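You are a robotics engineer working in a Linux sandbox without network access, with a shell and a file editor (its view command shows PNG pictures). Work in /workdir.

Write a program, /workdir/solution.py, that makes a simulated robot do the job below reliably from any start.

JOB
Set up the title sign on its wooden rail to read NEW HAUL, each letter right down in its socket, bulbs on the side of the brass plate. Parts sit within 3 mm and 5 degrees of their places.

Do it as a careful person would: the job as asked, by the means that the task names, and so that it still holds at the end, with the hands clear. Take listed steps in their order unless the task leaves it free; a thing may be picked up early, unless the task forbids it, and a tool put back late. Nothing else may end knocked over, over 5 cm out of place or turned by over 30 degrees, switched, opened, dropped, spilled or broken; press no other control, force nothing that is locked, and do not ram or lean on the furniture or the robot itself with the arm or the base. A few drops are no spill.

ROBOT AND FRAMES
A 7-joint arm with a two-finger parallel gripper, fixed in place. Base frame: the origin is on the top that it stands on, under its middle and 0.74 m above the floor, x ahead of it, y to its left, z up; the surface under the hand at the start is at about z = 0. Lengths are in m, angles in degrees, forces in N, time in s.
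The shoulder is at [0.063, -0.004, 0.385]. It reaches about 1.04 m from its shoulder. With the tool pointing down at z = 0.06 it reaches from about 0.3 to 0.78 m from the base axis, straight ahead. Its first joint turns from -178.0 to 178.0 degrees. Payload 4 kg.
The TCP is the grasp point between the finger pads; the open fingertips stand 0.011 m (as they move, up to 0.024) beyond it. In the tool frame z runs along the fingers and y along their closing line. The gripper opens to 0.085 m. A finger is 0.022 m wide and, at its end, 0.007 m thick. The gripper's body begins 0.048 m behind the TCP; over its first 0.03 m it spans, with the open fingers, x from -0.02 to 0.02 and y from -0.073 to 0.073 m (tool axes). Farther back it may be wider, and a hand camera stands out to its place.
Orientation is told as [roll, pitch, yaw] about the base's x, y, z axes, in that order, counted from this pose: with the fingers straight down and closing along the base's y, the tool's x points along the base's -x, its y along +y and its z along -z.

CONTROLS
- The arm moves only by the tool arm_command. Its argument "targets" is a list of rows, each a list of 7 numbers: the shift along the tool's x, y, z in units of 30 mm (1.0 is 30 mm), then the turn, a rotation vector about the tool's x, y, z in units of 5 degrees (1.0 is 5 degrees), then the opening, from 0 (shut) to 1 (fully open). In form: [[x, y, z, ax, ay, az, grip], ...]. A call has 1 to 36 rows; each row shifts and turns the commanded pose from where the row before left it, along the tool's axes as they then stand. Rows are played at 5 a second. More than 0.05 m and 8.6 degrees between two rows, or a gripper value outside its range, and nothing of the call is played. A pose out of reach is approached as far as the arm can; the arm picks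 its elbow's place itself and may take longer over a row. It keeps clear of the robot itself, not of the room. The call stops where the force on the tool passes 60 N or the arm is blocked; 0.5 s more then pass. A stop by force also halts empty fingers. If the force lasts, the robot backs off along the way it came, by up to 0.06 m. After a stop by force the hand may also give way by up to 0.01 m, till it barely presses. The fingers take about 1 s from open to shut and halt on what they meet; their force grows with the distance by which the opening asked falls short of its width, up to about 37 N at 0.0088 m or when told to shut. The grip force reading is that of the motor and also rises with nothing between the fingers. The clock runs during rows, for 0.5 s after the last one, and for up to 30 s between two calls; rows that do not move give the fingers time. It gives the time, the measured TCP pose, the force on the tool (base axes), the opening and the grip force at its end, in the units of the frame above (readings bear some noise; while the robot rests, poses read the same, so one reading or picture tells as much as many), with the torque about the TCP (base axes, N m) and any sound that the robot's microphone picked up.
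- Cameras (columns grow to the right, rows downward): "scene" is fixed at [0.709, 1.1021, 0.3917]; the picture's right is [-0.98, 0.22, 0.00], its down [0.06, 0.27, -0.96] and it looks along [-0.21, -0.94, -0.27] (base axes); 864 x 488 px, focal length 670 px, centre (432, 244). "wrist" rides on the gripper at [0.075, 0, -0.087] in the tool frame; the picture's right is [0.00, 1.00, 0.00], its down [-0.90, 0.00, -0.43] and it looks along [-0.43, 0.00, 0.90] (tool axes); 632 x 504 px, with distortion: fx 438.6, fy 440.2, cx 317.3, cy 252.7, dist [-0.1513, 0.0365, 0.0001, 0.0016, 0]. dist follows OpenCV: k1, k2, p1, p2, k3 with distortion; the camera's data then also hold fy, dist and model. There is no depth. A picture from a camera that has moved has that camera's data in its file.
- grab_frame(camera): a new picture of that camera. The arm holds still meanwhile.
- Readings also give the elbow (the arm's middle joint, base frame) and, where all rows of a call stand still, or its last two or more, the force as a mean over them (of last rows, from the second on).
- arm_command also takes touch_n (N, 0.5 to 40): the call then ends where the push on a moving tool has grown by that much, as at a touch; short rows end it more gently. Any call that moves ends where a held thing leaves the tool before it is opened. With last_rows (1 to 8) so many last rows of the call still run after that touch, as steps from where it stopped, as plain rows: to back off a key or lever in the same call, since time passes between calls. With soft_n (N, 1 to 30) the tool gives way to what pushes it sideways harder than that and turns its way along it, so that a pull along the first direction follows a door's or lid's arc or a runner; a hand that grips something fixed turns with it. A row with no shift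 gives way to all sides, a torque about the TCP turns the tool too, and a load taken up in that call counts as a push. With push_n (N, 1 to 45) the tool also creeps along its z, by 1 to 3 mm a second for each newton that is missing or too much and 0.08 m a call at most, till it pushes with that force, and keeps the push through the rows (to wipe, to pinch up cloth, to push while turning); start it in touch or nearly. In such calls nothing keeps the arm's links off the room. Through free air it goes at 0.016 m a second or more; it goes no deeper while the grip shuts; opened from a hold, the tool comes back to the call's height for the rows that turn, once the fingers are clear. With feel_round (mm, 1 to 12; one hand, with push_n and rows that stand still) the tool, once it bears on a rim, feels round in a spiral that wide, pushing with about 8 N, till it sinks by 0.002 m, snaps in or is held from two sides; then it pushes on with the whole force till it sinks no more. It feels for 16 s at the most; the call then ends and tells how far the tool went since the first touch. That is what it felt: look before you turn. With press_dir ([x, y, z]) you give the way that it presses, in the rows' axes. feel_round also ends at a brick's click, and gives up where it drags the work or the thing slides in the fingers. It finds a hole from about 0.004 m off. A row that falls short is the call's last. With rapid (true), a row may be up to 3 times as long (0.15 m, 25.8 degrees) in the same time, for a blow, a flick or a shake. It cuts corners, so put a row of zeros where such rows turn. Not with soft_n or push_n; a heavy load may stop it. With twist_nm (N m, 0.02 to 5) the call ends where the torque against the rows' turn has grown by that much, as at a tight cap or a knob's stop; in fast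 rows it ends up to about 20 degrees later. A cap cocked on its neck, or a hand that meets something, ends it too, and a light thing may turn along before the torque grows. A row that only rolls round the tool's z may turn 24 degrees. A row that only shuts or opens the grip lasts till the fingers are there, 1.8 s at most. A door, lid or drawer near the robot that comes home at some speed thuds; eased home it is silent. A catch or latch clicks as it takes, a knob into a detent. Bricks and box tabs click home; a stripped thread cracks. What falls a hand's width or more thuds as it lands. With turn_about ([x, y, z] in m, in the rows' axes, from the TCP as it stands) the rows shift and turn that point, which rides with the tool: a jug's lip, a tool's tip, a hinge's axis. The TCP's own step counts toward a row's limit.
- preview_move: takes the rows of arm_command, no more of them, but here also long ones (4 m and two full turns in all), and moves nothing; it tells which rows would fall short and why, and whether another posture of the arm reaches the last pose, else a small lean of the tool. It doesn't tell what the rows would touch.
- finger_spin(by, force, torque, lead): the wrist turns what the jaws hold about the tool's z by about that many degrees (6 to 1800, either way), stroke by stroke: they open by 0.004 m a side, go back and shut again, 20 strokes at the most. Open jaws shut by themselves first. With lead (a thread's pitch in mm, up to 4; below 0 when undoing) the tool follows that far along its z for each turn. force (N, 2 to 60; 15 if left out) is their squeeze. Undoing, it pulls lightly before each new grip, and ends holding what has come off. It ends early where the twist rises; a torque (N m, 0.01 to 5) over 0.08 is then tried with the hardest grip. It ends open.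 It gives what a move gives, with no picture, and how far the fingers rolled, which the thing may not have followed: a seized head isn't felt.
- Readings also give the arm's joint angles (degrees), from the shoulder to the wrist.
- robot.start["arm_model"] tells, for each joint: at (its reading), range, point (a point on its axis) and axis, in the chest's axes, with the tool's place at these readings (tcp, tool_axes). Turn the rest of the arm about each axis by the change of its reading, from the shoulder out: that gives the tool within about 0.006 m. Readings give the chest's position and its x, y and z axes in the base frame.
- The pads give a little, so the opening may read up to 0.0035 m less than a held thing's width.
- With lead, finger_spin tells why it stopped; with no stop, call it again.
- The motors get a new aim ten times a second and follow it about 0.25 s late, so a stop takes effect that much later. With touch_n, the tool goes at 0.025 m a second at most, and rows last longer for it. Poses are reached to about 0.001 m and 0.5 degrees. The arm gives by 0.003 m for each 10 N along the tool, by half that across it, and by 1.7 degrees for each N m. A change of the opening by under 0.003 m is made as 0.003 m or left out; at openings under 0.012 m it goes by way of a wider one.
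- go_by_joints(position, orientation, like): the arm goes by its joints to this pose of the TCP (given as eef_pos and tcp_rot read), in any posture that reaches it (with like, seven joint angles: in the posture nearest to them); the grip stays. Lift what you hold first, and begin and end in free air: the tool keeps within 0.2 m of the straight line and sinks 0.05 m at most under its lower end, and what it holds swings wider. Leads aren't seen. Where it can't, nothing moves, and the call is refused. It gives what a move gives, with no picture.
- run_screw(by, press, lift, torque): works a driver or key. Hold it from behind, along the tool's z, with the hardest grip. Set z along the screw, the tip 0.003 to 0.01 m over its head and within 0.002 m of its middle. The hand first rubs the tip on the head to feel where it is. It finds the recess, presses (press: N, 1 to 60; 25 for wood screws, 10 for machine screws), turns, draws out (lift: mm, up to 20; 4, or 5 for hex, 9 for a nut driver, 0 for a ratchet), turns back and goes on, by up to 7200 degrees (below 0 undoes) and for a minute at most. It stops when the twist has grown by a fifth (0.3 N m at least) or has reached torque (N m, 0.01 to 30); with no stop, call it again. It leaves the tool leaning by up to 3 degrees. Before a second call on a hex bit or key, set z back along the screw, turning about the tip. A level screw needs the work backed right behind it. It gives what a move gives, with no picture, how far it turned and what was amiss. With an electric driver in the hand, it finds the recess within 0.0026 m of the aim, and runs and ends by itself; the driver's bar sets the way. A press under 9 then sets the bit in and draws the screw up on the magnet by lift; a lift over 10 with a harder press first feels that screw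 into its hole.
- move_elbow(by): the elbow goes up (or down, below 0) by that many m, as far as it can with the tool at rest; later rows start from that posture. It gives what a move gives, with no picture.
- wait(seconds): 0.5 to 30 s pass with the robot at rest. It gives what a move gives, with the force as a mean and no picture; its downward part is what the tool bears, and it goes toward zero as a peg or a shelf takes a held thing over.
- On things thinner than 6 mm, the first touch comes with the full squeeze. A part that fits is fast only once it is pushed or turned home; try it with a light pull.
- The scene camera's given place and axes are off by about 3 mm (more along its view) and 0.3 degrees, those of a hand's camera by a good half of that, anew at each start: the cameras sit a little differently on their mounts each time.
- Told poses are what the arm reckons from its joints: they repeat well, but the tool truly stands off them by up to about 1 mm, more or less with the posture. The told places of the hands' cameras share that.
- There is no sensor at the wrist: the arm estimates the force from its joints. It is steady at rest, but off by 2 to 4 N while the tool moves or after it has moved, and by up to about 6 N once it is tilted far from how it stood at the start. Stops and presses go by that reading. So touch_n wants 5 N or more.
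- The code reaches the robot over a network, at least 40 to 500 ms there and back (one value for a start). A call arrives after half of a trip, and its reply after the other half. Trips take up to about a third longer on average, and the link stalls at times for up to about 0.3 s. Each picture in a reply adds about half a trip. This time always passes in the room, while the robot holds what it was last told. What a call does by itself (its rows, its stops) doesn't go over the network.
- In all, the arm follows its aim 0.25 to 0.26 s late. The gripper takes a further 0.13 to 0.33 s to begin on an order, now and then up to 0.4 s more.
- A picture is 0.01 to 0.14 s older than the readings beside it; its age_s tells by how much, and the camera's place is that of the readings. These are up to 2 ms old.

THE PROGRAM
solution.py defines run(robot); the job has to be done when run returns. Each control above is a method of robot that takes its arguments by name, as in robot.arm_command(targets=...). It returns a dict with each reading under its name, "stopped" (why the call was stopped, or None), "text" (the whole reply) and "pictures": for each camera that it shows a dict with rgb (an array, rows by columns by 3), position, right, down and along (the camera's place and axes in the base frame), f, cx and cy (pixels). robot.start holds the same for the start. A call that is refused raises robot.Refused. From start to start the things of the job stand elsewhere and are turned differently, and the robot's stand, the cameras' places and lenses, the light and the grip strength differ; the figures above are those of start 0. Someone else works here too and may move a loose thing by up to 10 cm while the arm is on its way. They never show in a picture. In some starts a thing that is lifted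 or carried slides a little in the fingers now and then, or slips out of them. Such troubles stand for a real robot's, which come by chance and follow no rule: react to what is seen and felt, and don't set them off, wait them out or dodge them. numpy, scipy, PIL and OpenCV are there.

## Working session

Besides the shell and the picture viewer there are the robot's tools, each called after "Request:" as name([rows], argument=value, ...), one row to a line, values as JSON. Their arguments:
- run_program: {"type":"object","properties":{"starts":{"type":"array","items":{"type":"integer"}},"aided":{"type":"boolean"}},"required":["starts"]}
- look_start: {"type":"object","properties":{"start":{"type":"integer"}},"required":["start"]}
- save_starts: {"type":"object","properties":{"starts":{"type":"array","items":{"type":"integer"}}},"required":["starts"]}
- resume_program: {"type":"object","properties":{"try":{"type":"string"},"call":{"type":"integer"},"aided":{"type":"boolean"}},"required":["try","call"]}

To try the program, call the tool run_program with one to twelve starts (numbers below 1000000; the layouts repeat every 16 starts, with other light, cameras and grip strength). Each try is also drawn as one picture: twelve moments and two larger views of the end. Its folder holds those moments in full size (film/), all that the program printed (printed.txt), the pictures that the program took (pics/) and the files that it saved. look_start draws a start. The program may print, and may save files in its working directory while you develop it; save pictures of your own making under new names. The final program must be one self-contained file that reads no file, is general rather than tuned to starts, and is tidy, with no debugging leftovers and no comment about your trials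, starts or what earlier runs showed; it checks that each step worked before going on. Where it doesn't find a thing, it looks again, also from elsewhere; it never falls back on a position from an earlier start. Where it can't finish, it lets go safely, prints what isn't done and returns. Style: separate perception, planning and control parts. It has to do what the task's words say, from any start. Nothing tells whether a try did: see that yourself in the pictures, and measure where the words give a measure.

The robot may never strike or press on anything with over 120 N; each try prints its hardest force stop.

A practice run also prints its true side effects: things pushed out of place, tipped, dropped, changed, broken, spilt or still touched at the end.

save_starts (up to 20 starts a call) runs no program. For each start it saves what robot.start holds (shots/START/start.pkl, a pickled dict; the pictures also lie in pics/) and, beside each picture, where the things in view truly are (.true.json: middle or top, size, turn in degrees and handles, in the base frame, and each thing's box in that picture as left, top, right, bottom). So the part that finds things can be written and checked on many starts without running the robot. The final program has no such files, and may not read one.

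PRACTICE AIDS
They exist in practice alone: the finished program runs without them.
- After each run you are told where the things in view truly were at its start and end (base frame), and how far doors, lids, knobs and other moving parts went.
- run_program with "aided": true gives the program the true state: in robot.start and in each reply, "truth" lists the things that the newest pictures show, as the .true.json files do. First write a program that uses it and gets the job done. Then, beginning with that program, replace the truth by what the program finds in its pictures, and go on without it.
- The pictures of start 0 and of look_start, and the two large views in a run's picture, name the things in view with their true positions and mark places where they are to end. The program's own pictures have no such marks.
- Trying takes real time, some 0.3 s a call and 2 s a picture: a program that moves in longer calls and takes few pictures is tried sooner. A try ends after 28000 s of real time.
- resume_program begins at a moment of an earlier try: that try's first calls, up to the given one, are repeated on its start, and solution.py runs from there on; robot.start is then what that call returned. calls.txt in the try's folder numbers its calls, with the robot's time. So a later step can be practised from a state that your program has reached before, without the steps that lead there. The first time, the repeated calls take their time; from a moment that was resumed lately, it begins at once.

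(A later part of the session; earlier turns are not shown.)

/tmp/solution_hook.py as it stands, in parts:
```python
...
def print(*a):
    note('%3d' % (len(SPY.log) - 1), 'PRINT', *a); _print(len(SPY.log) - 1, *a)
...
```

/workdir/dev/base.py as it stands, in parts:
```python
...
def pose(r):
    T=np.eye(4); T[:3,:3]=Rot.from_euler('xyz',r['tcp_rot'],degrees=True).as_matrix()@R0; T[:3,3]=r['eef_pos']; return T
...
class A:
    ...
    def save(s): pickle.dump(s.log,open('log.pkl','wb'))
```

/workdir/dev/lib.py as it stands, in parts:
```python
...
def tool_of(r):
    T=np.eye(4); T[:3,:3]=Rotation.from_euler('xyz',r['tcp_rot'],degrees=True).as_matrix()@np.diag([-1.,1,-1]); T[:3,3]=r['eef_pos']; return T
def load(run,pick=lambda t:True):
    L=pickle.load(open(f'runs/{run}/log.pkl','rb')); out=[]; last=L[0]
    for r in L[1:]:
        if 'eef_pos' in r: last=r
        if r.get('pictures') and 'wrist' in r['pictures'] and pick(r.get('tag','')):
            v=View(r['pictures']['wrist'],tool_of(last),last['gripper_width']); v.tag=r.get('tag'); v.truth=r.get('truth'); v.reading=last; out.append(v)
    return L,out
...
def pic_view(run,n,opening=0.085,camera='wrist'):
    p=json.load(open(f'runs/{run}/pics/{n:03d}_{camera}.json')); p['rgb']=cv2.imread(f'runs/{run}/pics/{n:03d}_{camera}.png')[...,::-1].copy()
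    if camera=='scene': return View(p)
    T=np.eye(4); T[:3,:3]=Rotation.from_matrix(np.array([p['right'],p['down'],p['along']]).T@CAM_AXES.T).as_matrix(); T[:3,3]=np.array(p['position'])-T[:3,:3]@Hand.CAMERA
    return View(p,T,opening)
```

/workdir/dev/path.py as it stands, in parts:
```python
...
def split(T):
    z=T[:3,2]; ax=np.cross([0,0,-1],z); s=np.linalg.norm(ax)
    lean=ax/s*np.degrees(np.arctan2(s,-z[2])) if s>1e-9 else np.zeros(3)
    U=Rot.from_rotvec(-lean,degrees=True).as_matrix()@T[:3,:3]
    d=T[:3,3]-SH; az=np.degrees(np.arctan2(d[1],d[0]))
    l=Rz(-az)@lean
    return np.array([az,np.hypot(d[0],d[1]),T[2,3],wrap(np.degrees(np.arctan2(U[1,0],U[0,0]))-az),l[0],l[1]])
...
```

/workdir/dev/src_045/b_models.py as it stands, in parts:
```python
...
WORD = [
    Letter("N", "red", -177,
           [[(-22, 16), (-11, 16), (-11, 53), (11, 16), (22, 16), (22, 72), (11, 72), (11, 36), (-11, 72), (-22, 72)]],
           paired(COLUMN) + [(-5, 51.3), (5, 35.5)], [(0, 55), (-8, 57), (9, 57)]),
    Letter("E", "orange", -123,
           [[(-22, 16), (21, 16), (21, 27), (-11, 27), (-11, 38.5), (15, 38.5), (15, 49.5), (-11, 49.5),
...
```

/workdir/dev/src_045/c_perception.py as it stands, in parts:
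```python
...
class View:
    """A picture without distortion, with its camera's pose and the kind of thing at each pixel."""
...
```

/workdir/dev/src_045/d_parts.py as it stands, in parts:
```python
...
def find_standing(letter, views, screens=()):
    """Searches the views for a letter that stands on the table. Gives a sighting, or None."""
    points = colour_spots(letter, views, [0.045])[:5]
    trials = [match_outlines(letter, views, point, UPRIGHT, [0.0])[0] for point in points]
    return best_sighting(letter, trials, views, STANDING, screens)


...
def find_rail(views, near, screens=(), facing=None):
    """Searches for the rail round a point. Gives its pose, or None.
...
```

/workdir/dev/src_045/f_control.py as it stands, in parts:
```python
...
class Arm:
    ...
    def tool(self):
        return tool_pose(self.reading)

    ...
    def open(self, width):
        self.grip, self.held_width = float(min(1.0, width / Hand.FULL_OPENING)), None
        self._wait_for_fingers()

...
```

Request:
run_program(starts=[139,140,141,142,144,145,146,147,148,149,150,151], aided=false)

```text
start 139: the program ran to its end; ended at 480 s after 237 calls; force stops 0; side effects: none; picture: runs/048_start139/film.png
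truly, at the start (base frame, m): sign rail middle [0.587, 0.191, 0.015], turned -135.0 degrees; red sign letter middle [0.348, 0.243, 0.036], turned 1.0 degrees; orange sign letter middle [0.532, 0.321, 0.036], turned -147.0 degrees; yellow sign letter middle [0.706, 0.142, 0.036], turned -31.0 degrees; green sign letter middle [0.493, -0.052, 0.036], turned 78.0 degrees; teal sign letter middle [0.761, 0.207, 0.036], turned -89.0 degrees; blue sign letter middle [0.542, 0.458, 0.036], turned -82.0 degrees; purple sign letter middle [0.483, 0.273, 0.036], turned -26.0 degrees; pink sign letter middle [0.449, 0.194, 0.036], turned -120.0 degrees; grey sign letter middle [0.622, 0.085, 0.036], turned -130.0 degrees; shock mount middle [0.346, 0.035, 0.022], turned -135.0 degrees; sign leaflet middle [0.777, -0.015, 0.133], turned -135.0 degrees; microphone body middle [0.378, -0.088, 0.046], turned -135.0 degrees; microphone stem middle [0.265, -0.004, 0.023], turned -135.0 degrees
truly, at the end (base frame, m): sign rail middle [0.586, 0.191, 0.015], turned -135.0 degrees; red sign letter middle [0.712, 0.316, 0.054], turned -135.0 degrees; orange sign letter middle [0.674, 0.278, 0.054], turned -135.0 degrees; yellow sign letter middle [0.635, 0.24, 0.054], turned -135.0 degrees; green sign letter middle [0.576, 0.18, 0.054], turned -135.0 degrees; teal sign letter middle [0.538, 0.142, 0.054], turned -135.0 degrees; blue sign letter middle [0.5, 0.104, 0.054], turned -134.0 degrees; purple sign letter middle [0.461, 0.065, 0.054], turned -136.0 degrees; pink sign letter middle [0.449, 0.194, 0.036], turned -120.0 degrees; shock mount middle [0.346, 0.035, 0.022], turned -135.0 degrees; grey sign letter middle [0.622, 0.085, 0.036], turned -130.0 degrees; microphone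 stem middle [0.265, -0.004, 0.023], turned -135.0 degrees; microphone body middle [0.378, -0.088, 0.046], turned -135.0 degrees; sign leaflet middle [0.777, -0.015, 0.133], turned -135.0 degrees; microphone capsule middle [0.194, -0.046, 0.009], turned -135.0 degrees
The sign reads NEW HAUL.

start 140: the program ran to its end; ended at 519 s after 250 calls; force stops 0; side effects: none; picture: runs/048_start140/film.png
truly, at the start (base frame, m): sign rail middle [0.551, 0.16, 0.015], turned -134.0 degrees; red sign letter middle [0.292, 0.099, 0.036], turned 16.0 degrees; orange sign letter middle [0.41, 0.316, 0.036], turned -90.0 degrees; yellow sign letter middle [0.678, 0.147, 0.036], turned -173.0 degrees; green sign letter middle [0.508, -0.013, 0.036], turned 16.0 degrees; teal sign letter middle [0.771, 0.256, 0.036], turned 100.0 degrees; blue sign letter middle [0.629, 0.47, 0.036], turned 11.0 degrees; purple sign letter middle [0.469, 0.25, 0.036], turned -13.0 degrees; pink sign letter middle [0.414, 0.159, 0.036], turned -120.0 degrees; grey sign letter middle [0.587, 0.049, 0.036], turned -130.0 degrees; shock mount middle [0.311, 0.0, 0.022], turned -135.0 degrees; sign leaflet middle [0.712, -0.038, 0.133], turned -137.0 degrees
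truly, at the end (base frame, m): sign rail middle [0.552, 0.16, 0.015], turned -134.0 degrees; red sign letter middle [0.675, 0.287, 0.054], turned -134.0 degrees; orange sign letter middle [0.637, 0.248, 0.054], turned -134.0 degrees; yellow sign letter middle [0.6, 0.209, 0.054], turned -134.0 degrees; green sign letter middle [0.541, 0.149, 0.054], turned -134.0 degrees; teal sign letter middle [0.504, 0.11, 0.054], turned -134.0 degrees; blue sign letter middle [0.466, 0.071, 0.054], turned -134.0 degrees; purple sign letter middle [0.428, 0.033, 0.054], turned -135.0 degrees; pink sign letter middle [0.414, 0.159, 0.036], turned -120.0 degrees; shock mount middle [0.311, 0.0, 0.022], turned -135.0 degrees; grey sign letter middle [0.587, 0.049, 0.036], turned -130.0 degrees; microphone stem middle [0.23, -0.039, 0.023], turned -135.0 degrees; microphone body middle [0.343, -0.124, 0.046], turned -135.0 degrees; sign leaflet middle [0.712, -0.038, 0.133], turned -137.0 degrees; microphone capsule middle [0.159, -0.081, 0.009], turned -135.0 degrees
The sign reads NEW HAUL.

start 141: the program ran to its end; ended at 500 s after 234 calls; force stops 0; side effects: none; picture: runs/048_start141/film.png
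truly, at the start (base frame, m): sign rail middle [0.552, 0.148, 0.015], turned -135.0 degrees; red sign letter middle [0.329, 0.262, 0.036], turned -84.0 degrees; orange sign letter middle [0.612, 0.317, 0.036], turned 122.0 degrees; yellow sign letter middle [0.655, 0.126, 0.036], turned -119.0 degrees; green sign letter middle [0.513, -0.013, 0.036], turned 70.0 degrees; teal sign letter middle [0.699, 0.188, 0.036], turned -144.0 degrees; blue sign letter middle [0.578, 0.496, 0.036], turned 158.0 degrees; purple sign letter middle [0.503, 0.334, 0.036], turned -134.0 degrees; pink sign letter middle [0.414, 0.159, 0.036], turned -120.0 degrees
truly, at the end (base frame, m): sign rail middle [0.552, 0.148, 0.015], turned -135.0 degrees; red sign letter middle [0.678, 0.272, 0.054], turned -135.0 degrees; orange sign letter middle [0.639, 0.235, 0.054], turned -135.0 degrees; yellow sign letter middle [0.601, 0.196, 0.054], turned -135.0 degrees; green sign letter middle [0.541, 0.137, 0.054], turned -135.0 degrees; teal sign letter middle [0.503, 0.099, 0.054], turned -135.0 degrees; blue sign letter middle [0.464, 0.061, 0.054], turned -135.0 degrees; purple sign letter middle [0.426, 0.023, 0.054], turned -135.0 degrees; pink sign letter middle [0.414, 0.159, 0.036], turned -120.0 degrees; shock mount middle [0.311, 0.0, 0.022], turned -135.0 degrees; grey sign letter middle [0.587, 0.049, 0.036], turned -130.0 degrees; microphone stem middle [0.23, -0.039, 0.023], turned -135.0 degrees; microphone body middle [0.343, -0.124, 0.046], turned -135.0 degrees; sign leaflet middle [0.703, -0.025, 0.133], turned -135.0 degrees; microphone capsule middle [0.159, -0.081, 0.009], turned -135.0 degrees
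The sign reads NEW HAUL.

start 142: the program ran to its end; ended at 969 s after 413 calls; force stops 0; side effects: none; picture: runs/048_start142/film.png
truly, at the start (base frame, m): sign rail middle [0.513, 0.142, 0.015], turned -137.0 degrees; red sign letter middle [0.29, 0.155, 0.036], turned -30.0 degrees; orange sign letter middle [0.429, 0.291, 0.036], turned -48.0 degrees; yellow sign letter middle [0.615, 0.096, 0.036], turned 63.0 degrees; green sign letter middle [0.454, -0.063, 0.036], turned 48.0 degrees; teal sign letter middle [0.662, 0.171, 0.036], turned -123.0 degrees; blue sign letter middle [0.464, 0.387, 0.036], turned 158.0 degrees; purple sign letter middle [0.466, 0.229, 0.036], turned -122.0 degrees; sign leaflet middle [0.692, -0.062, 0.133], turned -142.0 degrees; grey sign letter middle [0.552, 0.014, 0.036], turned -130.0 degrees; microphone body middle [0.308, -0.159, 0.046], turned -135.0 degrees; shock mount middle [0.276, -0.035, 0.022], turned -135.0 degrees; microphone leaflet middle [0.374, -0.416, 0.133], turned -135.0 degrees; pink sign letter middle [0.378, 0.124, 0.036], turned -120.0 degrees; microphone stem middle [0.194, -0.074, 0.023], turned -135.0 degrees; microphone base middle [0.186, -0.229, 0.016], turned -135.0 degrees
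truly, at the end (base frame, m): sign rail middle [0.513, 0.142, 0.015], turned -137.0 degrees; red sign letter middle [0.644, 0.262, 0.054], turned -138.0 degrees; orange sign letter middle [0.604, 0.225, 0.054], turned -138.0 degrees; yellow sign letter middle [0.564, 0.188, 0.054], turned -138.0 degrees; green sign letter middle [0.502, 0.132, 0.054], turned -137.0 degrees; teal sign letter middle [0.462, 0.096, 0.054], turned -137.0 degrees; blue sign letter middle [0.422, 0.059, 0.054], turned -138.0 degrees; purple sign letter middle [0.382, 0.023, 0.054], turned -137.0 degrees; pink sign letter middle [0.378, 0.124, 0.036], turned -120.0 degrees; shock mount middle [0.276, -0.035, 0.022], turned -135.0 degrees; grey sign letter middle [0.552, 0.014, 0.036], turned -130.0 degrees; microphone stem middle [0.194, -0.074, 0.023], turned -135.0 degrees; microphone body middle [0.308, -0.159, 0.046], turned -135.0 degrees; sign leaflet middle [0.692, -0.062, 0.133], turned -142.0 degrees
truly, parts that move: light switch rocker turns from -7 (shut) to 7 (open) degrees: 7 at the start, 7 to 7 on the way, 7 at the end
L: it slipped out of the fingers
L: it slipped out of the fingers
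The sign reads NEW HAUL.

start 144: the program ran to its end; ended at 579 s after 237 calls; force stops 0; side effects: none; picture: runs/048_start144/film.png
truly, at the start (base frame, m): sign rail middle [0.644, 0.265, 0.015], turned -138.0 degrees; red sign letter middle [0.364, 0.189, 0.036], turned 31.0 degrees; orange sign letter middle [0.563, 0.314, 0.036], turned -138.0 degrees; yellow sign letter middle [0.712, 0.215, 0.036], turned -107.0 degrees; green sign letter middle [0.557, 0.036, 0.036], turned -41.0 degrees; teal sign letter middle [0.777, 0.273, 0.036], turned 34.0 degrees; blue sign letter middle [0.541, 0.424, 0.036], turned -29.0 degrees; purple sign letter middle [0.506, 0.351, 0.036], turned 114.0 degrees; grey sign letter middle [0.658, 0.12, 0.036], turned -130.0 degrees; microphone body middle [0.414, -0.053, 0.046], turned -135.0 degrees; shock mount middle [0.382, 0.071, 0.022], turned -135.0 degrees; pink sign letter middle [0.484, 0.23, 0.036], turned -120.0 degrees; sign leaflet middle [0.838, 0.073, 0.133], turned -130.0 degrees; microphone stem middle [0.301, 0.032, 0.023], turned -135.0 degrees; microphone base middle [0.292, -0.123, 0.016], turned -135.0 degrees; microphone capsule middle [0.23, -0.011, 0.009], turned -135.0 degrees
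truly, at the end (base frame, m): sign rail middle [0.643, 0.265, 0.015], turned -138.0 degrees; red sign letter middle [0.774, 0.385, 0.054], turned -138.0 degrees; orange sign letter middle [0.733, 0.348, 0.054], turned -138.0 degrees; yellow sign letter middle [0.694, 0.312, 0.054], turned -138.0 degrees; green sign letter middle [0.632, 0.255, 0.054], turned -137.0 degrees; teal sign letter middle [0.592, 0.219, 0.054], turned -138.0 degrees; blue sign letter middle [0.552, 0.182, 0.054], turned -138.0 degrees; purple sign letter middle [0.512, 0.146, 0.054], turned -138.0 degrees; pink sign letter middle [0.484, 0.23, 0.036], turned -120.0 degrees; grey sign letter middle [0.658, 0.12, 0.036], turned -130.0 degrees; shock mount middle [0.382, 0.071, 0.022], turned -135.0 degrees; microphone stem middle [0.301, 0.032, 0.023], turned -135.0 degrees; microphone body middle [0.414, -0.053, 0.046], turned -135.0 degrees; sign leaflet middle [0.838, 0.073, 0.133], turned -130.0 degrees
The sign reads NEW HAUL.

start 145: the program ran to its end; ended at 1960 s after 784 calls; force stops 0; side effects: none; picture: runs/048_start145/film.png
truly, at the start (base frame, m): sign rail middle [0.555, 0.151, 0.015], turned -135.0 degrees; red sign letter middle [0.313, 0.197, 0.036], turned 31.0 degrees; orange sign letter middle [0.395, 0.283, 0.036], turned 8.0 degrees; yellow sign letter middle [0.661, 0.096, 0.036], turned 107.0 degrees; green sign letter middle [0.518, -0.004, 0.036], turned -168.0 degrees; teal sign letter middle [0.779, 0.318, 0.036], turned 97.0 degrees; blue sign letter middle [0.655, 0.409, 0.036], turned 20.0 degrees; purple sign letter middle [0.534, 0.288, 0.036], turned -176.0 degrees
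truly, at the end (base frame, m): sign rail middle [0.555, 0.151, 0.015], turned -135.0 degrees; red sign letter middle [0.313, 0.197, 0.036], turned 31.0 degrees; orange sign letter middle [0.395, 0.283, 0.036], turned 8.0 degrees; yellow sign letter middle [0.661, 0.096, 0.036], turned 107.0 degrees; green sign letter middle [0.518, -0.004, 0.036], turned -168.0 degrees; blue sign letter middle [0.655, 0.409, 0.036], turned 20.0 degrees; purple sign letter middle [0.534, 0.288, 0.036], turned -176.0 degrees; light switch rocker middle [0.555, -0.414, 0.403], turned to 7.0 degrees (shut -7.0, open 7.0); microphone leaflet middle [0.409, -0.381, 0.133], turned -135.0 degrees; microphone body middle [0.343, -0.124, 0.046], turned -135.0 degrees; pop filter post middle [0.148, -0.304, 0.071], turned -135.0 degrees; microphone base middle [0.222, -0.193, 0.016], turned -135.0 degrees; pop filter middle [0.088, -0.364, 0.062], turned -135.0 degrees
truly, parts that move: light switch rocker turns from -7 (shut) to 7 (open) degrees: 7 at the start, 7 to 7 on the way, 7 at the end
N: the rail is not to be seen
N: the rail is not to be seen
E: the rail is not to be seen
E: the rail is not to be seen
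W: the rail is not to be seen
W: the rail is not to be seen
H: the rail is not to be seen
H: the rail is not to be seen
A: the rail is not to be seen
A: the rail is not to be seen
U: the rail is not to be seen
U: the rail is not to be seen
L: the rail is not to be seen
L: the rail is not to be seen
Not done: N E W H A U L

start 146: the program ran to its end; ended at 587 s after 275 calls; force stops 0; side effects: none; picture: runs/048_start146/film.png
truly, at the start (base frame, m): sign rail middle [0.528, 0.097, 0.015], turned -136.0 degrees; red sign letter middle [0.288, 0.011, 0.036], turned 23.0 degrees; orange sign letter middle [0.442, 0.253, 0.036], turned -92.0 degrees; yellow sign letter middle [0.582, 0.004, 0.036], turned 157.0 degrees; green sign letter middle [0.445, -0.14, 0.036], turned -125.0 degrees; teal sign letter middle [0.694, 0.146, 0.036], turned -152.0 degrees; blue sign letter middle [0.519, 0.315, 0.036], turned -75.0 degrees; purple sign letter middle [0.345, 0.178, 0.036], turned -73.0 degrees; pink sign letter middle [0.343, 0.088, 0.036], turned -120.0 degrees
truly, at the end (base frame, m): sign rail middle [0.528, 0.096, 0.015], turned -136.0 degrees; red sign letter middle [0.655, 0.22, 0.054], turned -136.0 degrees; orange sign letter middle [0.616, 0.181, 0.054], turned -136.0 degrees; yellow sign letter middle [0.577, 0.144, 0.054], turned -136.0 degrees; green sign letter middle [0.517, 0.085, 0.054], turned -136.0 degrees; teal sign letter middle [0.478, 0.048, 0.054], turned -136.0 degrees; blue sign letter middle [0.439, 0.01, 0.054], turned -136.0 degrees; purple sign letter middle [0.401, -0.027, 0.054], turned -135.0 degrees; pink sign letter middle [0.343, 0.088, 0.036], turned -120.0 degrees; grey sign letter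 middle [0.516, -0.021, 0.036], turned -130.0 degrees; shock mount middle [0.24, -0.071, 0.022], turned -135.0 degrees; microphone stem middle [0.159, -0.11, 0.023], turned -135.0 degrees; microphone body middle [0.272, -0.195, 0.046], turned -135.0 degrees; sign leaflet middle [0.678, -0.112, 0.133], turned -135.0 degrees
A: it slipped out of the fingers
The sign reads NEW HAUL.

start 147: the program ran to its end; ended at 529 s after 260 calls; force stops 0; side effects: none; picture: runs/048_start147/film.png
truly, at the start (base frame, m): sign rail middle [0.493, 0.129, 0.015], turned -136.0 degrees; red sign letter middle [0.276, 0.124, 0.036], turned 24.0 degrees; orange sign letter middle [0.416, 0.256, 0.036], turned 6.0 degrees; yellow sign letter middle [0.536, 0.064, 0.036], turned -132.0 degrees; green sign letter middle [0.404, -0.109, 0.036], turned 19.0 degrees; teal sign letter middle [0.648, 0.085, 0.036], turned 12.0 degrees; blue sign letter middle [0.512, 0.358, 0.036], turned -71.0 degrees; purple sign letter middle [0.481, 0.233, 0.036], turned -161.0 degrees; grey sign letter middle [0.516, -0.021, 0.036], turned -130.0 degrees; sign leaflet middle [0.683, -0.088, 0.133], turned -133.0 degrees; pink sign letter middle [0.343, 0.088, 0.036], turned -120.0 degrees; shock mount middle [0.24, -0.071, 0.022], turned -135.0 degrees; microphone body middle [0.272, -0.195, 0.046], turned -135.0 degrees
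truly, at the end (base frame, m): sign rail middle [0.493, 0.128, 0.015], turned -136.0 degrees; red sign letter middle [0.62, 0.251, 0.054], turned -136.0 degrees; orange sign letter middle [0.581, 0.213, 0.054], turned -136.0 degrees; yellow sign letter middle [0.543, 0.176, 0.054], turned -136.0 degrees; green sign letter middle [0.483, 0.117, 0.054], turned -136.0 degrees; teal sign letter middle [0.444, 0.08, 0.054], turned -136.0 degrees; blue sign letter middle [0.405, 0.043, 0.054], turned -136.0 degrees; purple sign letter middle [0.366, 0.005, 0.054], turned -136.0 degrees; pink sign letter middle [0.343, 0.088, 0.036], turned -120.0 degrees; grey sign letter middle [0.516, -0.021, 0.036], turned -130.0 degrees; shock mount middle [0.24, -0.071, 0.022], turned -135.0 degrees; microphone stem middle [0.159, -0.11, 0.023], turned -135.0 degrees; microphone body middle [0.272, -0.195, 0.046], turned -135.0 degrees; sign leaflet middle [0.683, -0.088, 0.133], turned -133.0 degrees
truly, parts that move: light switch rocker turns from -7 (shut) to 7 (open) degrees: 7 at the start, 7 to 7 on the way, 7 at the end
The sign reads NEW HAUL.

start 148: the program ran to its end; ended at 618 s after 271 calls; force stops 0; side effects: none; picture: runs/048_start148/film.png
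truly, at the start (base frame, m): sign rail middle [0.516, 0.12, 0.015], turned -135.0 degrees; red sign letter middle [0.283, 0.219, 0.036], turned 70.0 degrees; orange sign letter middle [0.42, 0.248, 0.036], turned 150.0 degrees; yellow sign letter middle [0.603, 0.086, 0.036], turned 109.0 degrees; green sign letter middle [0.493, -0.035, 0.036], turned -147.0 degrees; teal sign letter middle [0.672, 0.135, 0.036], turned 168.0 degrees; blue sign letter middle [0.544, 0.275, 0.036], turned -134.0 degrees; purple sign letter middle [0.476, 0.201, 0.036], turned 143.0 degrees; pink sign letter middle [0.378, 0.124, 0.036], turned -120.0 degrees; grey sign letter middle [0.552, 0.014, 0.036], turned -130.0 degrees
truly, at the end (base frame, m): sign rail middle [0.517, 0.119, 0.015], turned -135.0 degrees; red sign letter middle [0.641, 0.245, 0.054], turned -135.0 degrees; orange sign letter middle [0.603, 0.207, 0.054], turned -135.0 degrees; yellow sign letter middle [0.566, 0.168, 0.054], turned -135.0 degrees; green sign letter middle [0.506, 0.108, 0.054], turned -134.0 degrees; teal sign letter middle [0.468, 0.07, 0.054], turned -135.0 degrees; blue sign letter middle [0.431, 0.031, 0.054], turned -135.0 degrees; purple sign letter middle [0.393, -0.008, 0.054], turned -135.0 degrees; pink sign letter middle [0.378, 0.124, 0.036], turned -120.0 degrees; shock mount middle [0.276, -0.035, 0.022], turned -135.0 degrees; grey sign letter middle [0.552, 0.014, 0.036], turned -130.0 degrees; microphone stem middle [0.194, -0.074, 0.023], turned -135.0 degrees; microphone body middle [0.308, -0.159, 0.046], turned -135.0 degrees; microphone capsule middle [0.124, -0.117, 0.009], turned -135.0 degrees; sign leaflet middle [0.738, -0.049, 0.133], turned -134.0 degrees
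The sign reads NEW HAUL.

start 149: the program ran to its end; ended at 666 s after 287 calls; force stops 0; side effects: none; picture: runs/048_start149/film.png
truly, at the start (base frame, m): sign rail middle [0.543, 0.148, 0.015], turned -138.0 degrees; red sign letter middle [0.29, 0.202, 0.036], turned -95.0 degrees; orange sign letter middle [0.469, 0.237, 0.036], turned -20.0 degrees; yellow sign letter middle [0.683, 0.151, 0.036], turned 73.0 degrees; green sign letter middle [0.532, -0.039, 0.036], turned -130.0 degrees; teal sign letter middle [0.762, 0.231, 0.036], turned 53.0 degrees; blue sign letter middle [0.585, 0.417, 0.036], turned -75.0 degrees; purple sign letter middle [0.461, 0.348, 0.036], turned 144.0 degrees; pink sign letter middle [0.414, 0.159, 0.036], turned -120.0 degrees
truly, at the end (base frame, m): sign rail middle [0.542, 0.148, 0.015], turned -138.0 degrees; red sign letter middle [0.674, 0.266, 0.054], turned -138.0 degrees; orange sign letter middle [0.634, 0.23, 0.054], turned -138.0 degrees; yellow sign letter middle [0.594, 0.194, 0.054], turned -138.0 degrees; green sign letter middle [0.531, 0.137, 0.054], turned -138.0 degrees; teal sign letter middle [0.491, 0.102, 0.054], turned -137.0 degrees; blue sign letter middle [0.45, 0.065, 0.054], turned -138.0 degrees; purple sign letter middle [0.411, 0.03, 0.054], turned -138.0 degrees; pink sign letter middle [0.414, 0.159, 0.036], turned -120.0 degrees; shock mount middle [0.311, 0.0, 0.022], turned -135.0 degrees; grey sign letter middle [0.587, 0.049, 0.036], turned -130.0 degrees; microphone stem middle [0.23, -0.039, 0.023], turned -135.0 degrees; microphone body middle [0.343, -0.124, 0.046], turned -135.0 degrees; microphone capsule middle [0.159, -0.081, 0.009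], turned -135.0 degrees
L: it slipped out of the fingers
The sign reads NEW HAUL.

start 150: the program ran to its end; ended at 1704 s after 680 calls; force stops 0; side effects: none; picture: runs/048_start150/film.png
truly, at the start (base frame, m): sign rail middle [0.503, 0.115, 0.015], turned -138.0 degrees; red sign letter middle [0.246, 0.137, 0.036], turned -98.0 degrees; orange sign letter middle [0.495, 0.328, 0.036], turned -102.0 degrees; yellow sign letter middle [0.692, 0.113, 0.036], turned -3.0 degrees; green sign letter middle [0.5, -0.028, 0.036], turned -6.0 degrees; teal sign letter middle [0.743, 0.231, 0.036], turned 54.0 degrees; blue sign letter middle [0.613, 0.416, 0.036], turned 7.0 degrees; purple sign letter middle [0.453, 0.222, 0.036], turned -81.0 degrees; pink sign letter middle [0.378, 0.124, 0.036], turned -120.0 degrees
truly, at the end (base frame, m): sign rail middle [0.503, 0.115, 0.015], turned -138.0 degrees; red sign letter middle [0.636, 0.232, 0.054], turned -138.0 degrees; orange sign letter middle [0.595, 0.197, 0.054], turned -139.0 degrees; yellow sign letter middle [0.555, 0.161, 0.054], turned -139.0 degrees; green sign letter middle [0.492, 0.105, 0.054], turned -138.0 degrees; teal sign letter middle [0.452, 0.069, 0.054], turned -138.0 degrees; blue sign letter middle [0.411, 0.033, 0.054], turned -138.0 degrees; purple sign letter middle [0.371, -0.002, 0.054], turned -138.0 degrees; pink sign letter middle [0.378, 0.124, 0.036], turned -120.0 degrees; shock mount middle [0.276, -0.035, 0.022], turned -135.0 degrees; grey sign letter middle [0.552, 0.014, 0.036], turned -130.0 degrees; microphone stem middle [0.194, -0.074, 0.023], turned -135.0 degrees; microphone body middle [0.308, -0.159, 0.046], turned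 -135.0 degrees; microphone capsule middle [0.124, -0.117, 0.009], turned -135.0 degrees
N: it slipped out of the fingers
N: it slipped out of the fingers
N: it slipped out of the fingers
N: it is not where it was
N: it slipped out of the fingers
N: it slipped out of the fingers
E: it slipped out of the fingers
A: it caught on the socket's rim
The sign reads NEW HAUL.

start 151: the program ran to its end; ended at 504 s after 231 calls; force stops 0; side effects: none; picture: runs/048_start151/film.png
truly, at the start (base frame, m): sign rail middle [0.622, 0.226, 0.015], turned -135.0 degrees; red sign letter middle [0.374, 0.215, 0.036], turned -158.0 degrees; orange sign letter middle [0.539, 0.383, 0.036], turned 15.0 degrees; yellow sign letter middle [0.729, 0.182, 0.036], turned -72.0 degrees; green sign letter middle [0.558, 0.004, 0.036], turned 145.0 degrees; teal sign letter middle [0.783, 0.248, 0.036], turned 153.0 degrees; blue sign letter middle [0.588, 0.456, 0.036], turned -132.0 degrees; purple sign letter middle [0.47, 0.331, 0.036], turned 123.0 degrees; microphone body middle [0.414, -0.053, 0.046], turned -135.0 degrees; microphone leaflet middle [0.48, -0.31, 0.133], turned -135.0 degrees; light switch rocker middle [0.626, -0.343, 0.403], turned to 7.0 degrees (shut -7.0, open 7.0); shock mount middle [0.382, 0.071, 0.022], turned -135.0 degrees; grey sign letter middle [0.658, 0.12, 0.036], turned -130.0 degrees; sign leaflet middle [0.82, 0.038, 0.133], turned -135.0 degrees; microphone stem middle [0.301, 0.032, 0.023], turned -135.0 degrees; microphone base middle [0.292, -0.123, 0.016], turned -135.0 degrees
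truly, at the end (base frame, m): sign rail middle [0.622, 0.226, 0.015], turned -135.0 degrees; red sign letter middle [0.747, 0.351, 0.054], turned -135.0 degrees; orange sign letter middle [0.709, 0.313, 0.054], turned -135.0 degrees; yellow sign letter middle [0.671, 0.274, 0.054], turned -134.0 degrees; green sign letter middle [0.611, 0.215, 0.054], turned -135.0 degrees; teal sign letter middle [0.573, 0.176, 0.054], turned -135.0 degrees; blue sign letter middle [0.535, 0.138, 0.054], turned -135.0 degrees; purple sign letter middle [0.497, 0.1, 0.054], turned -135.0 degrees; pink sign letter middle [0.484, 0.23, 0.036], turned -120.0 degrees; shock mount middle [0.382, 0.071, 0.022], turned -135.0 degrees; grey sign letter middle [0.658, 0.12, 0.036], turned -130.0 degrees; microphone stem middle [0.301, 0.032, 0.023], turned -135.0 degrees; microphone body middle [0.414, -0.053, 0.046], turned -135.0 degrees; sign leaflet middle [0.82, 0.038, 0.133], turned -135.0 degrees; microphone capsule middle [0.23, -0.011, 0.009], turned -135.0 degrees
truly, parts that move: light switch rocker turns from -7 (shut) to 7 (open) degrees: 7 at the start, 7 to 7 on the way, 7 at the end
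The sign reads NEW HAUL.
```

```bash
cd /workdir && ls runs/048_start145/pics | head -14; python3 - <<'EOF'
from PIL import Image
d='runs/048_start145/pics/'
import glob
fs=[d+'000_scene.png',d+'000_wrist.png']+sorted(glob.glob(d+'*_wrist.png'))[1:5]
o=Image.new('RGB',(632*3,504*2))
for i,f in enumerate(fs):
    im=Image.open(f).convert('RGB'); im.thumbnail((632,504)); o.paste(im,((i%3)*632,(i//3)*504))
o.save('v/s145.png')
EOF
sed -n 1,54p src/c_perception.py; sed -n '/^def find_rail/,/^class Clutter/p' src/d_parts.py
```

```text
000_scene.json
000_scene.png
000_wrist.json
000_wrist.png
007_wrist.json
007_wrist.png
011_wrist.json
011_wrist.png
015_wrist.json
015_wrist.png
019_wrist.json
019_wrist.png
025_wrist.json
025_wrist.png


# ======================================================================================
# Perception: pictures
# ======================================================================================

# Colours are told by their tint, log(red / green) and log(blue / green), counted from the table's.
TABLE_TINT = np.array([0.14, -0.28])
TINTS = {
    "wood": [(-0.06, 0.2), (0.14, 0.18), (0.35, 0), (0.6, -0.3), (0.3, -0.5), (0.13, -0.2), (0.04, 0)],
    "table": [(-0.1, 0.13), (-0.03, 0.13), (0.05, 0.02), (0.1, -0.08), (0.08, -0.17), (-0.02, -0.17)],
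    "red": [(0.38, 0.05), (0.62, 0.14), (0.62, 0.28), (3, 0.3), (3, -0.8), (0.9, -0.35), (0.45, -0.08)],
    "orange": [(0.24, -0.03), (0.33, 0), (0.75, -0.5), (1.2, -3), (0.45, -3), (0.31, -0.5)],
    "yellow": [(-0.04, -0.25), (0.08, -0.25), (0.18, -0.4), (0.35, -3), (-0.1, -3)],
    "green": [(-0.28, 0), (-0.15, -0.15), (-1.5, -3), (-3, -1.1)],
    "teal": [(-0.35, 0.05), (-0.35, 0.27), (-3, 0.55), (-3, -0.45)],
    "blue": [(-0.1, 0.47), (-0.3, 0.37), (-3, 1.2), (-1.5, 2.5), (-0.15, 0.9)],
    "purple": [(-0.02, 0.45), (0.16, 0.3), (0.4, 0.58), (1.2, 1.6), (1.2, 3), (0.2, 1.6)],
    "pink": [(0.2, 0.2), (0.38, 0.09), (0.6, 0.16), (0.6, 0.3), (0.9, 0.5), (0.8, 0.7), (0.25, 0.4)],
}
KINDS = ["hidden", "other", "dark"] + list(TINTS)
HIDDEN, OTHER, DARK, WOOD, TABLE = range(5)


@lru_cache(maxsize=None)
def tint_chart():
    """The kind of thing that has each tint, from -3 to 3 in hundredths."""
    chart = np.full((601, 601), OTHER, np.uint8)
    for kind, outline in TINTS.items():
        cv2.fillPoly(chart, [np.int32(np.array(outline) * 100 + 300.5)], KINDS.index(kind))
    return chart


def table_colour(tints, values, like=None):
    """The table's tint and brightness from those of a picture's pixels; like is an earlier view of that camera.

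    Paper is paler than the table, so of the bright colours that fill a good part of the picture the warmest counts.
    """
    tint, level, reach = (like.tint, like.level, 0.14) if like else (TABLE_TINT, np.percentile(values, 90), 0.4)
    tints, values, least = tints[values > level / 2], values[values > level / 2], 0.04 * len(values)
    steps = np.arange(-reach, reach + 0.01, 0.02)
    counts = np.histogram2d(*(tints - tint).T, bins=(steps, steps))[0]
    counts = ndimage.gaussian_filter(counts, 1, mode="constant")
    nearby = ndimage.convolve(counts, np.ones((5, 5)), mode="constant")
    peaks = (counts == ndimage.maximum_filter(counts, 5)) & (nearby > least)
    if not peaks.any():
        return tint, level
    tint = tint + 0.01 + max(steps[np.argwhere(peaks)], key=lambda peak: peak[0] - peak[1])
    for _ in range(2):
        alike = np.abs(tints - tint).max(1) < 0.08
        tint, level = np.median(tints[alike], 0), np.median(values[alike])
    return tint, level


def find_rail(views, near, screens=(), facing=None):
    """Searches for the rail round a point. Gives its pose, or None.

    Its front is told by the brass plate and the middle socket, or else kept as in the pose facing.
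    """
    grid = Grid(near, 1.5, 5 * MM)
    inner, outer = np.zeros((2, len(KINDS)), np.float32)
    inner[[WOOD, OTHER, TABLE]], outer[[WOOD, DARK, TABLE]] = (1, -0.1, -1), (-0.8, -0.4, 0.3)
    seen = [view.from_above(view.kinds, grid, 22 * MM) for view in views]
    layers = sum(np.dstack([inner[kinds], outer[kinds]]) for kinds in seen)
    layers /= np.maximum(sum(kinds != HIDDEN for kinds in seen), 1)[..., None]
    half, best_score, best = 50, -np.inf, None
    cells = np.stack(np.meshgrid(*[np.arange(-half, half + 1) * grid.cell] * 2), -1)
    for yaw in range(0, 180, 2):
        beyond = (np.abs(cells @ turn(z=yaw)[:2, :2]) - (RAIL.LENGTH / 2, RAIL.WIDTH / 2)).max(2)
        shape = np.dstack([beyond < 0, (beyond > 6 * MM) & (beyond < 30 * MM)]).astype(np.float32)
        _, score, _, (column, row) = cv2.minMaxLoc(cv2.matchTemplate(layers.astype(np.float32), shape, cv2.TM_CCORR))
        if score > best_score:
            best_score, best = score, shift(*grid.point(row + half, column + half)) @ turn(z=yaw)
    fits = [refit_rail(pose, views, screens, 14) for pose in (best, best @ turn(z=180))]
    if facing is None:
        lead = np.subtract(*[brass_evidence(pose, views, screens) for pose, _ in fits])
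    else:
        lead = best[:3, 0] @ facing[:3, 0]
    pose, support = fits[int(lead < 0)]
    return pose if support > 0.4 and abs(lead) > 0.1 else None


def refit_rail(pose, views, screens, span):
    """Fits the rail's pose where it is at most span mm off. Gives the pose and its support."""
    shifts = np.linspace(-span, span, 21)
    trials = rank_by_edges(RAIL, pose, views, pose @ nudges(shifts, shifts, 0, 0, 0, shifts[::4] / 8), screens)
    fits = [fit_edges(RAIL, trial, views, spread_of(5, 5, 1.5, 0.2, 0.15, 2), screens, reaches=(4, 3, 2, 2))[:2]
            for trial in (pose, *trials[:2])]
    return max(fits, key=lambda fit: fit[1] - 0.1 * apart(pose, fit[0])[0] / (span * MM))


def camera_error(rail, views, screens):
    """By how much a camera sees things off their places, along its own axes, given that the rail is on the table."""
    rates, gaps, spread = [np.eye(3, 5) / 3], [np.zeros(3)], spread_of(9, 9, 9, 0.2, 0.15, 1)
    for view in views:
        fits = [fit_edges(RAIL, shift(*view.pose[:3, 2] * depth * MM) @ rail, [view], spread, screens)
                for depth in (-4, 0, 4)]
        pose, support, _ = max(fits, key=lambda fit: fit[1])
        if support > 0.7:
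            rates.append(np.c_[view.pose[:3, :3], np.eye(3, 2)])
            gaps.append(pose[:3, 3] - levelled(rail)[:3, 3])
    return np.linalg.lstsq(np.concatenate(rates), np.concatenate(gaps), rcond=None)[0][:3]


def brass_evidence(pose, views, screens):
    """How much more golden than the wood the places of the plate and of the middle contact are."""
    plate = np.array([(x, -RAIL.WIDTH / 2, 16 * MM) for x in np.linspace(-35, 35, 9) * MM])
    contact = RAIL.contacts[3] + np.outer(np.linspace(-7, 7, 9) * MM, (1, 0, 0))
    evidence = 0.0
    for view in views:
        gold = (view.image[..., 1] - view.image[..., 2]) / view.level
        for points in (plate, contact):
            pixels = view.project(carry(pose, points))
            usable = in_sight(view, RAIL, pose, points, screens) & ~view.read(view.hidden, pixels, True)
            evidence += (view.read(gold, pixels)[usable] - 0.05).sum() / len(points)
    return evidence


def large_patches(mask, area):
    _, patches, stats, _ = cv2.connectedComponentsWithStats(mask)
    return mask & (stats[patches, cv2.CC_STAT_AREA] > area)


class Clutter:
```

View /workdir/v/s145.png

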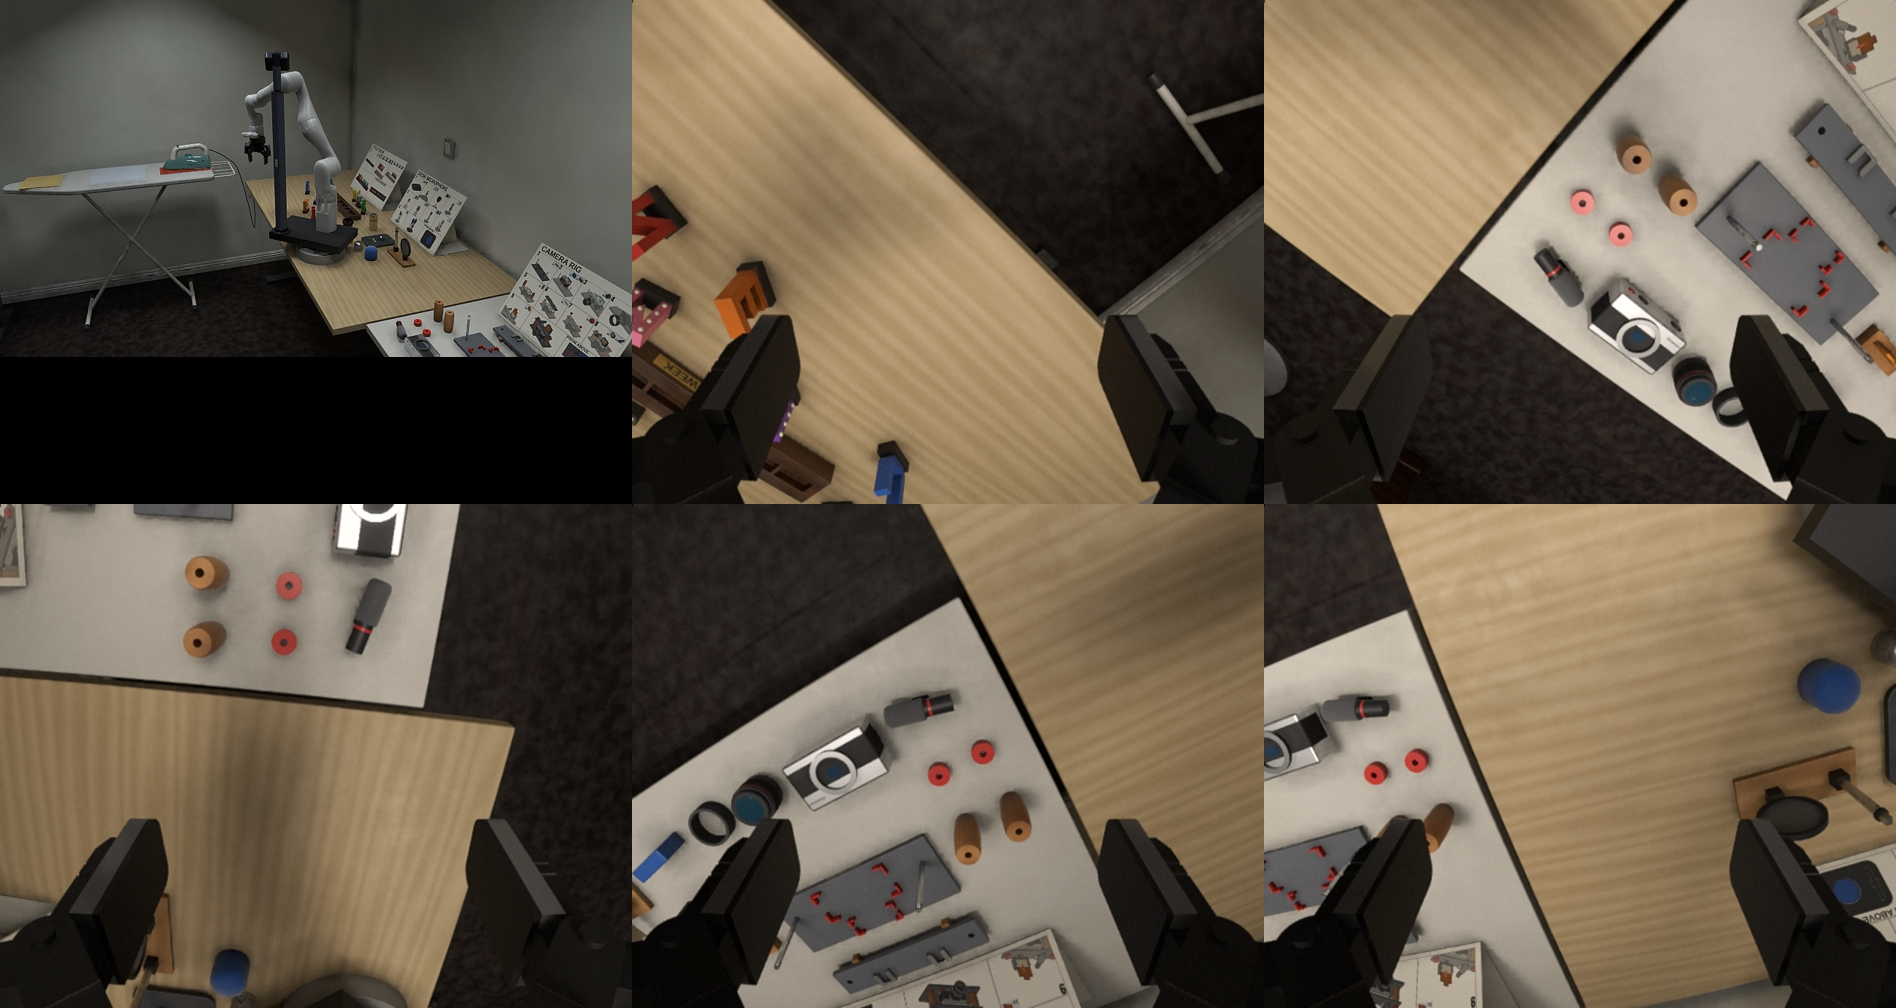

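```bash
cd /workdir && sed -n '/^def find_standing/,/^def find_fallen/p' src/d_parts.py | head -80; sed -n '/^def colour_spots/,/^def /p' src/*.py | head -40; ls shots | wc -l; nproc; cat > dev/first.py <<'EOF'
from lib import *
from multiprocessing import Pool
RAILS={0:(.644,.266),1:(.555,.151),2:(.528,.097),3:(.493,.129),4:(.516,.12),5:(.542,.148),6:(.503,.115),7:(.622,.226),8:(.537,.167),9:(.596,.182),10:(.532,.151),11:(.587,.191),12:(.551,.16),13:(.552,.148),14:(.513,.142),15:None}
def starts():
    out={}
    for d in sorted(glob.glob('runs/*_start*')):
        if os.path.exists(d+'/pics/000_scene.png') and os.path.exists(d+'/pics/000_wrist.png'):
            j=json.load(open(d+'/pics/000_wrist.json'))
            out.setdefault(int(d.split('start')[1]),d.split('/')[1])
    for d in glob.glob('shots/*/start.pkl'): out[int(d.split('/')[1])]=d
    return out
def views(src):
    if src.startswith('shots'):
        s=pickle.load(open(src,'rb')); return [View(s['pictures']['scene']),View(s['pictures']['wrist'],tool_of(s),s['gripper_width'])]
    return [pic_view(src,0,camera='scene'),pic_view(src,0)]
def one(a):
    n,src=a; vs=views(src); hand=vs[1].tool[:3,3]
    rail=find_rail(vs,hand)
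    L={l.name:s.pose[:2,3] for l in WORD for s in [find_standing(l,vs[:1])] if s}
    B={l.name:s.pose[:2,3] for l in WORD for s in [find_standing(l,vs)] if s}
    return n,hand,vs[0].eye,None if rail is None else rail[:2,3],L,B
if __name__=='__main__':
    S=starts()
    if len(sys.argv)>1: S={n:S[n] for n in map(int,sys.argv[1:])}
    with Pool(os.cpu_count()) as p: R=p.map(one,sorted(S.items()),1)
    if len(sys.argv)==1: pickle.dump(R,open('dev/first.pkl','wb'))
    for n,hand,eye,rail,L,B in R:
        t=RAILS[n%16]; t=np.array(t if t else (.55,.16))
        e=lambda p:'  - ' if p is None else '%4.0f'%(1e3*np.linalg.norm(p-t))
        med=lambda D:np.median(list(D.values()),0) if D else None
        if rail is None or np.linalg.norm(rail-t)>.1 or len(sys.argv)>1: print(n,'hand',hand[:2].round(2),'eye',eye.round(1),'rail',e(rail),'scene letters',len(L),e(med(L)),'both',len(B),e(med(B)),{k:v.round(2).tolist() for k,v in L.items()} if len(sys.argv)>1 else '')
    print(len(R),'starts')
EOF
OMP_NUM_THREADS=1 python3 dev/first.py 145
```

```text
def find_standing(letter, views, screens=()):
    """Searches the views for a letter that stands on the table. Gives a sighting, or None."""
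    points = colour_spots(letter, views, [0.045])[:5]
    trials = [match_outlines(letter, views, point, UPRIGHT, [0.0])[0] for point in points]
    return best_sighting(letter, trials, views, STANDING, screens)


def find_at_socket(letter, seat, views, screens):
    """Looks for a letter in its socket or caught on the rim. Gives a sighting, or None."""
    return best_sighting(letter, [seat @ shift(z=z * MM) for z in (0, 4, 8, 12)], views, ANYHOW * 0.4, screens)


def find_fallen(letter, views, screens=()):
def colour_spots(letter, views, heights):
    """Points where the views show something of a letter's colour and size, the best agreed on first."""
    spots = []
    for number, view in enumerate(views):
        mask = ndimage.binary_opening(view.kinds == KINDS.index(letter.colour), np.ones((2, 2)))
        mask = cv2.morphologyEx(np.uint8(mask), cv2.MORPH_CLOSE, np.ones((5, 5), np.uint8))
        _, _, stats, centres = cv2.connectedComponentsWithStats(mask)
        for (area, pixel), z in itertools.product(zip(stats[1:, cv2.CC_STAT_AREA], centres[1:]), heights):
            point = view.ground(pixel, z)
            size = area / (view.scale(point) * 40 * MM) ** 2
            if 0.15 < size < 3 and area > 40 and np.hypot(*point[:2]) < 1.1:
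                spots.append((number, min(size, 0.8), point))

    def backing(point):
        return sum(max([size * np.exp(-(np.linalg.norm(point - other) / (25 * MM)) ** 2)
                        for source, size, other in spots if source == number], default=0)
                   for number in range(len(views)))

    points = []
    for point in sorted((point for _, _, point in spots), key=backing, reverse=True):
        if all(np.linalg.norm((point - other)[:2]) > 35 * MM for other in points):
            points.append(point)
    return points


def match_outlines(letter, views, point, attitudes, heights):
196
2
145 hand [0.25 0.48] eye [-1.8 -0.9  1. ] rail   -  scene letters 1 1205 both 2  169 {'N': [-0.4, -0.58]}
1 starts
```

```bash
cd /workdir && time OMP_NUM_THREADS=1 python3 dev/first.py > dev/first.txt 2>&1; cat dev/first.txt
```

```text
Still running in the background as job /tmp/bash_jobs.1000/e7dd6171b6cc (pid 13461).
```

```bash
cd /workdir; ps aux | grep first.py | head -5; cat dev/first.txt
```

```text
agent    13805  0.0  0.0   4324  2672 ?        S    03:42   0:00 grep first.py
```

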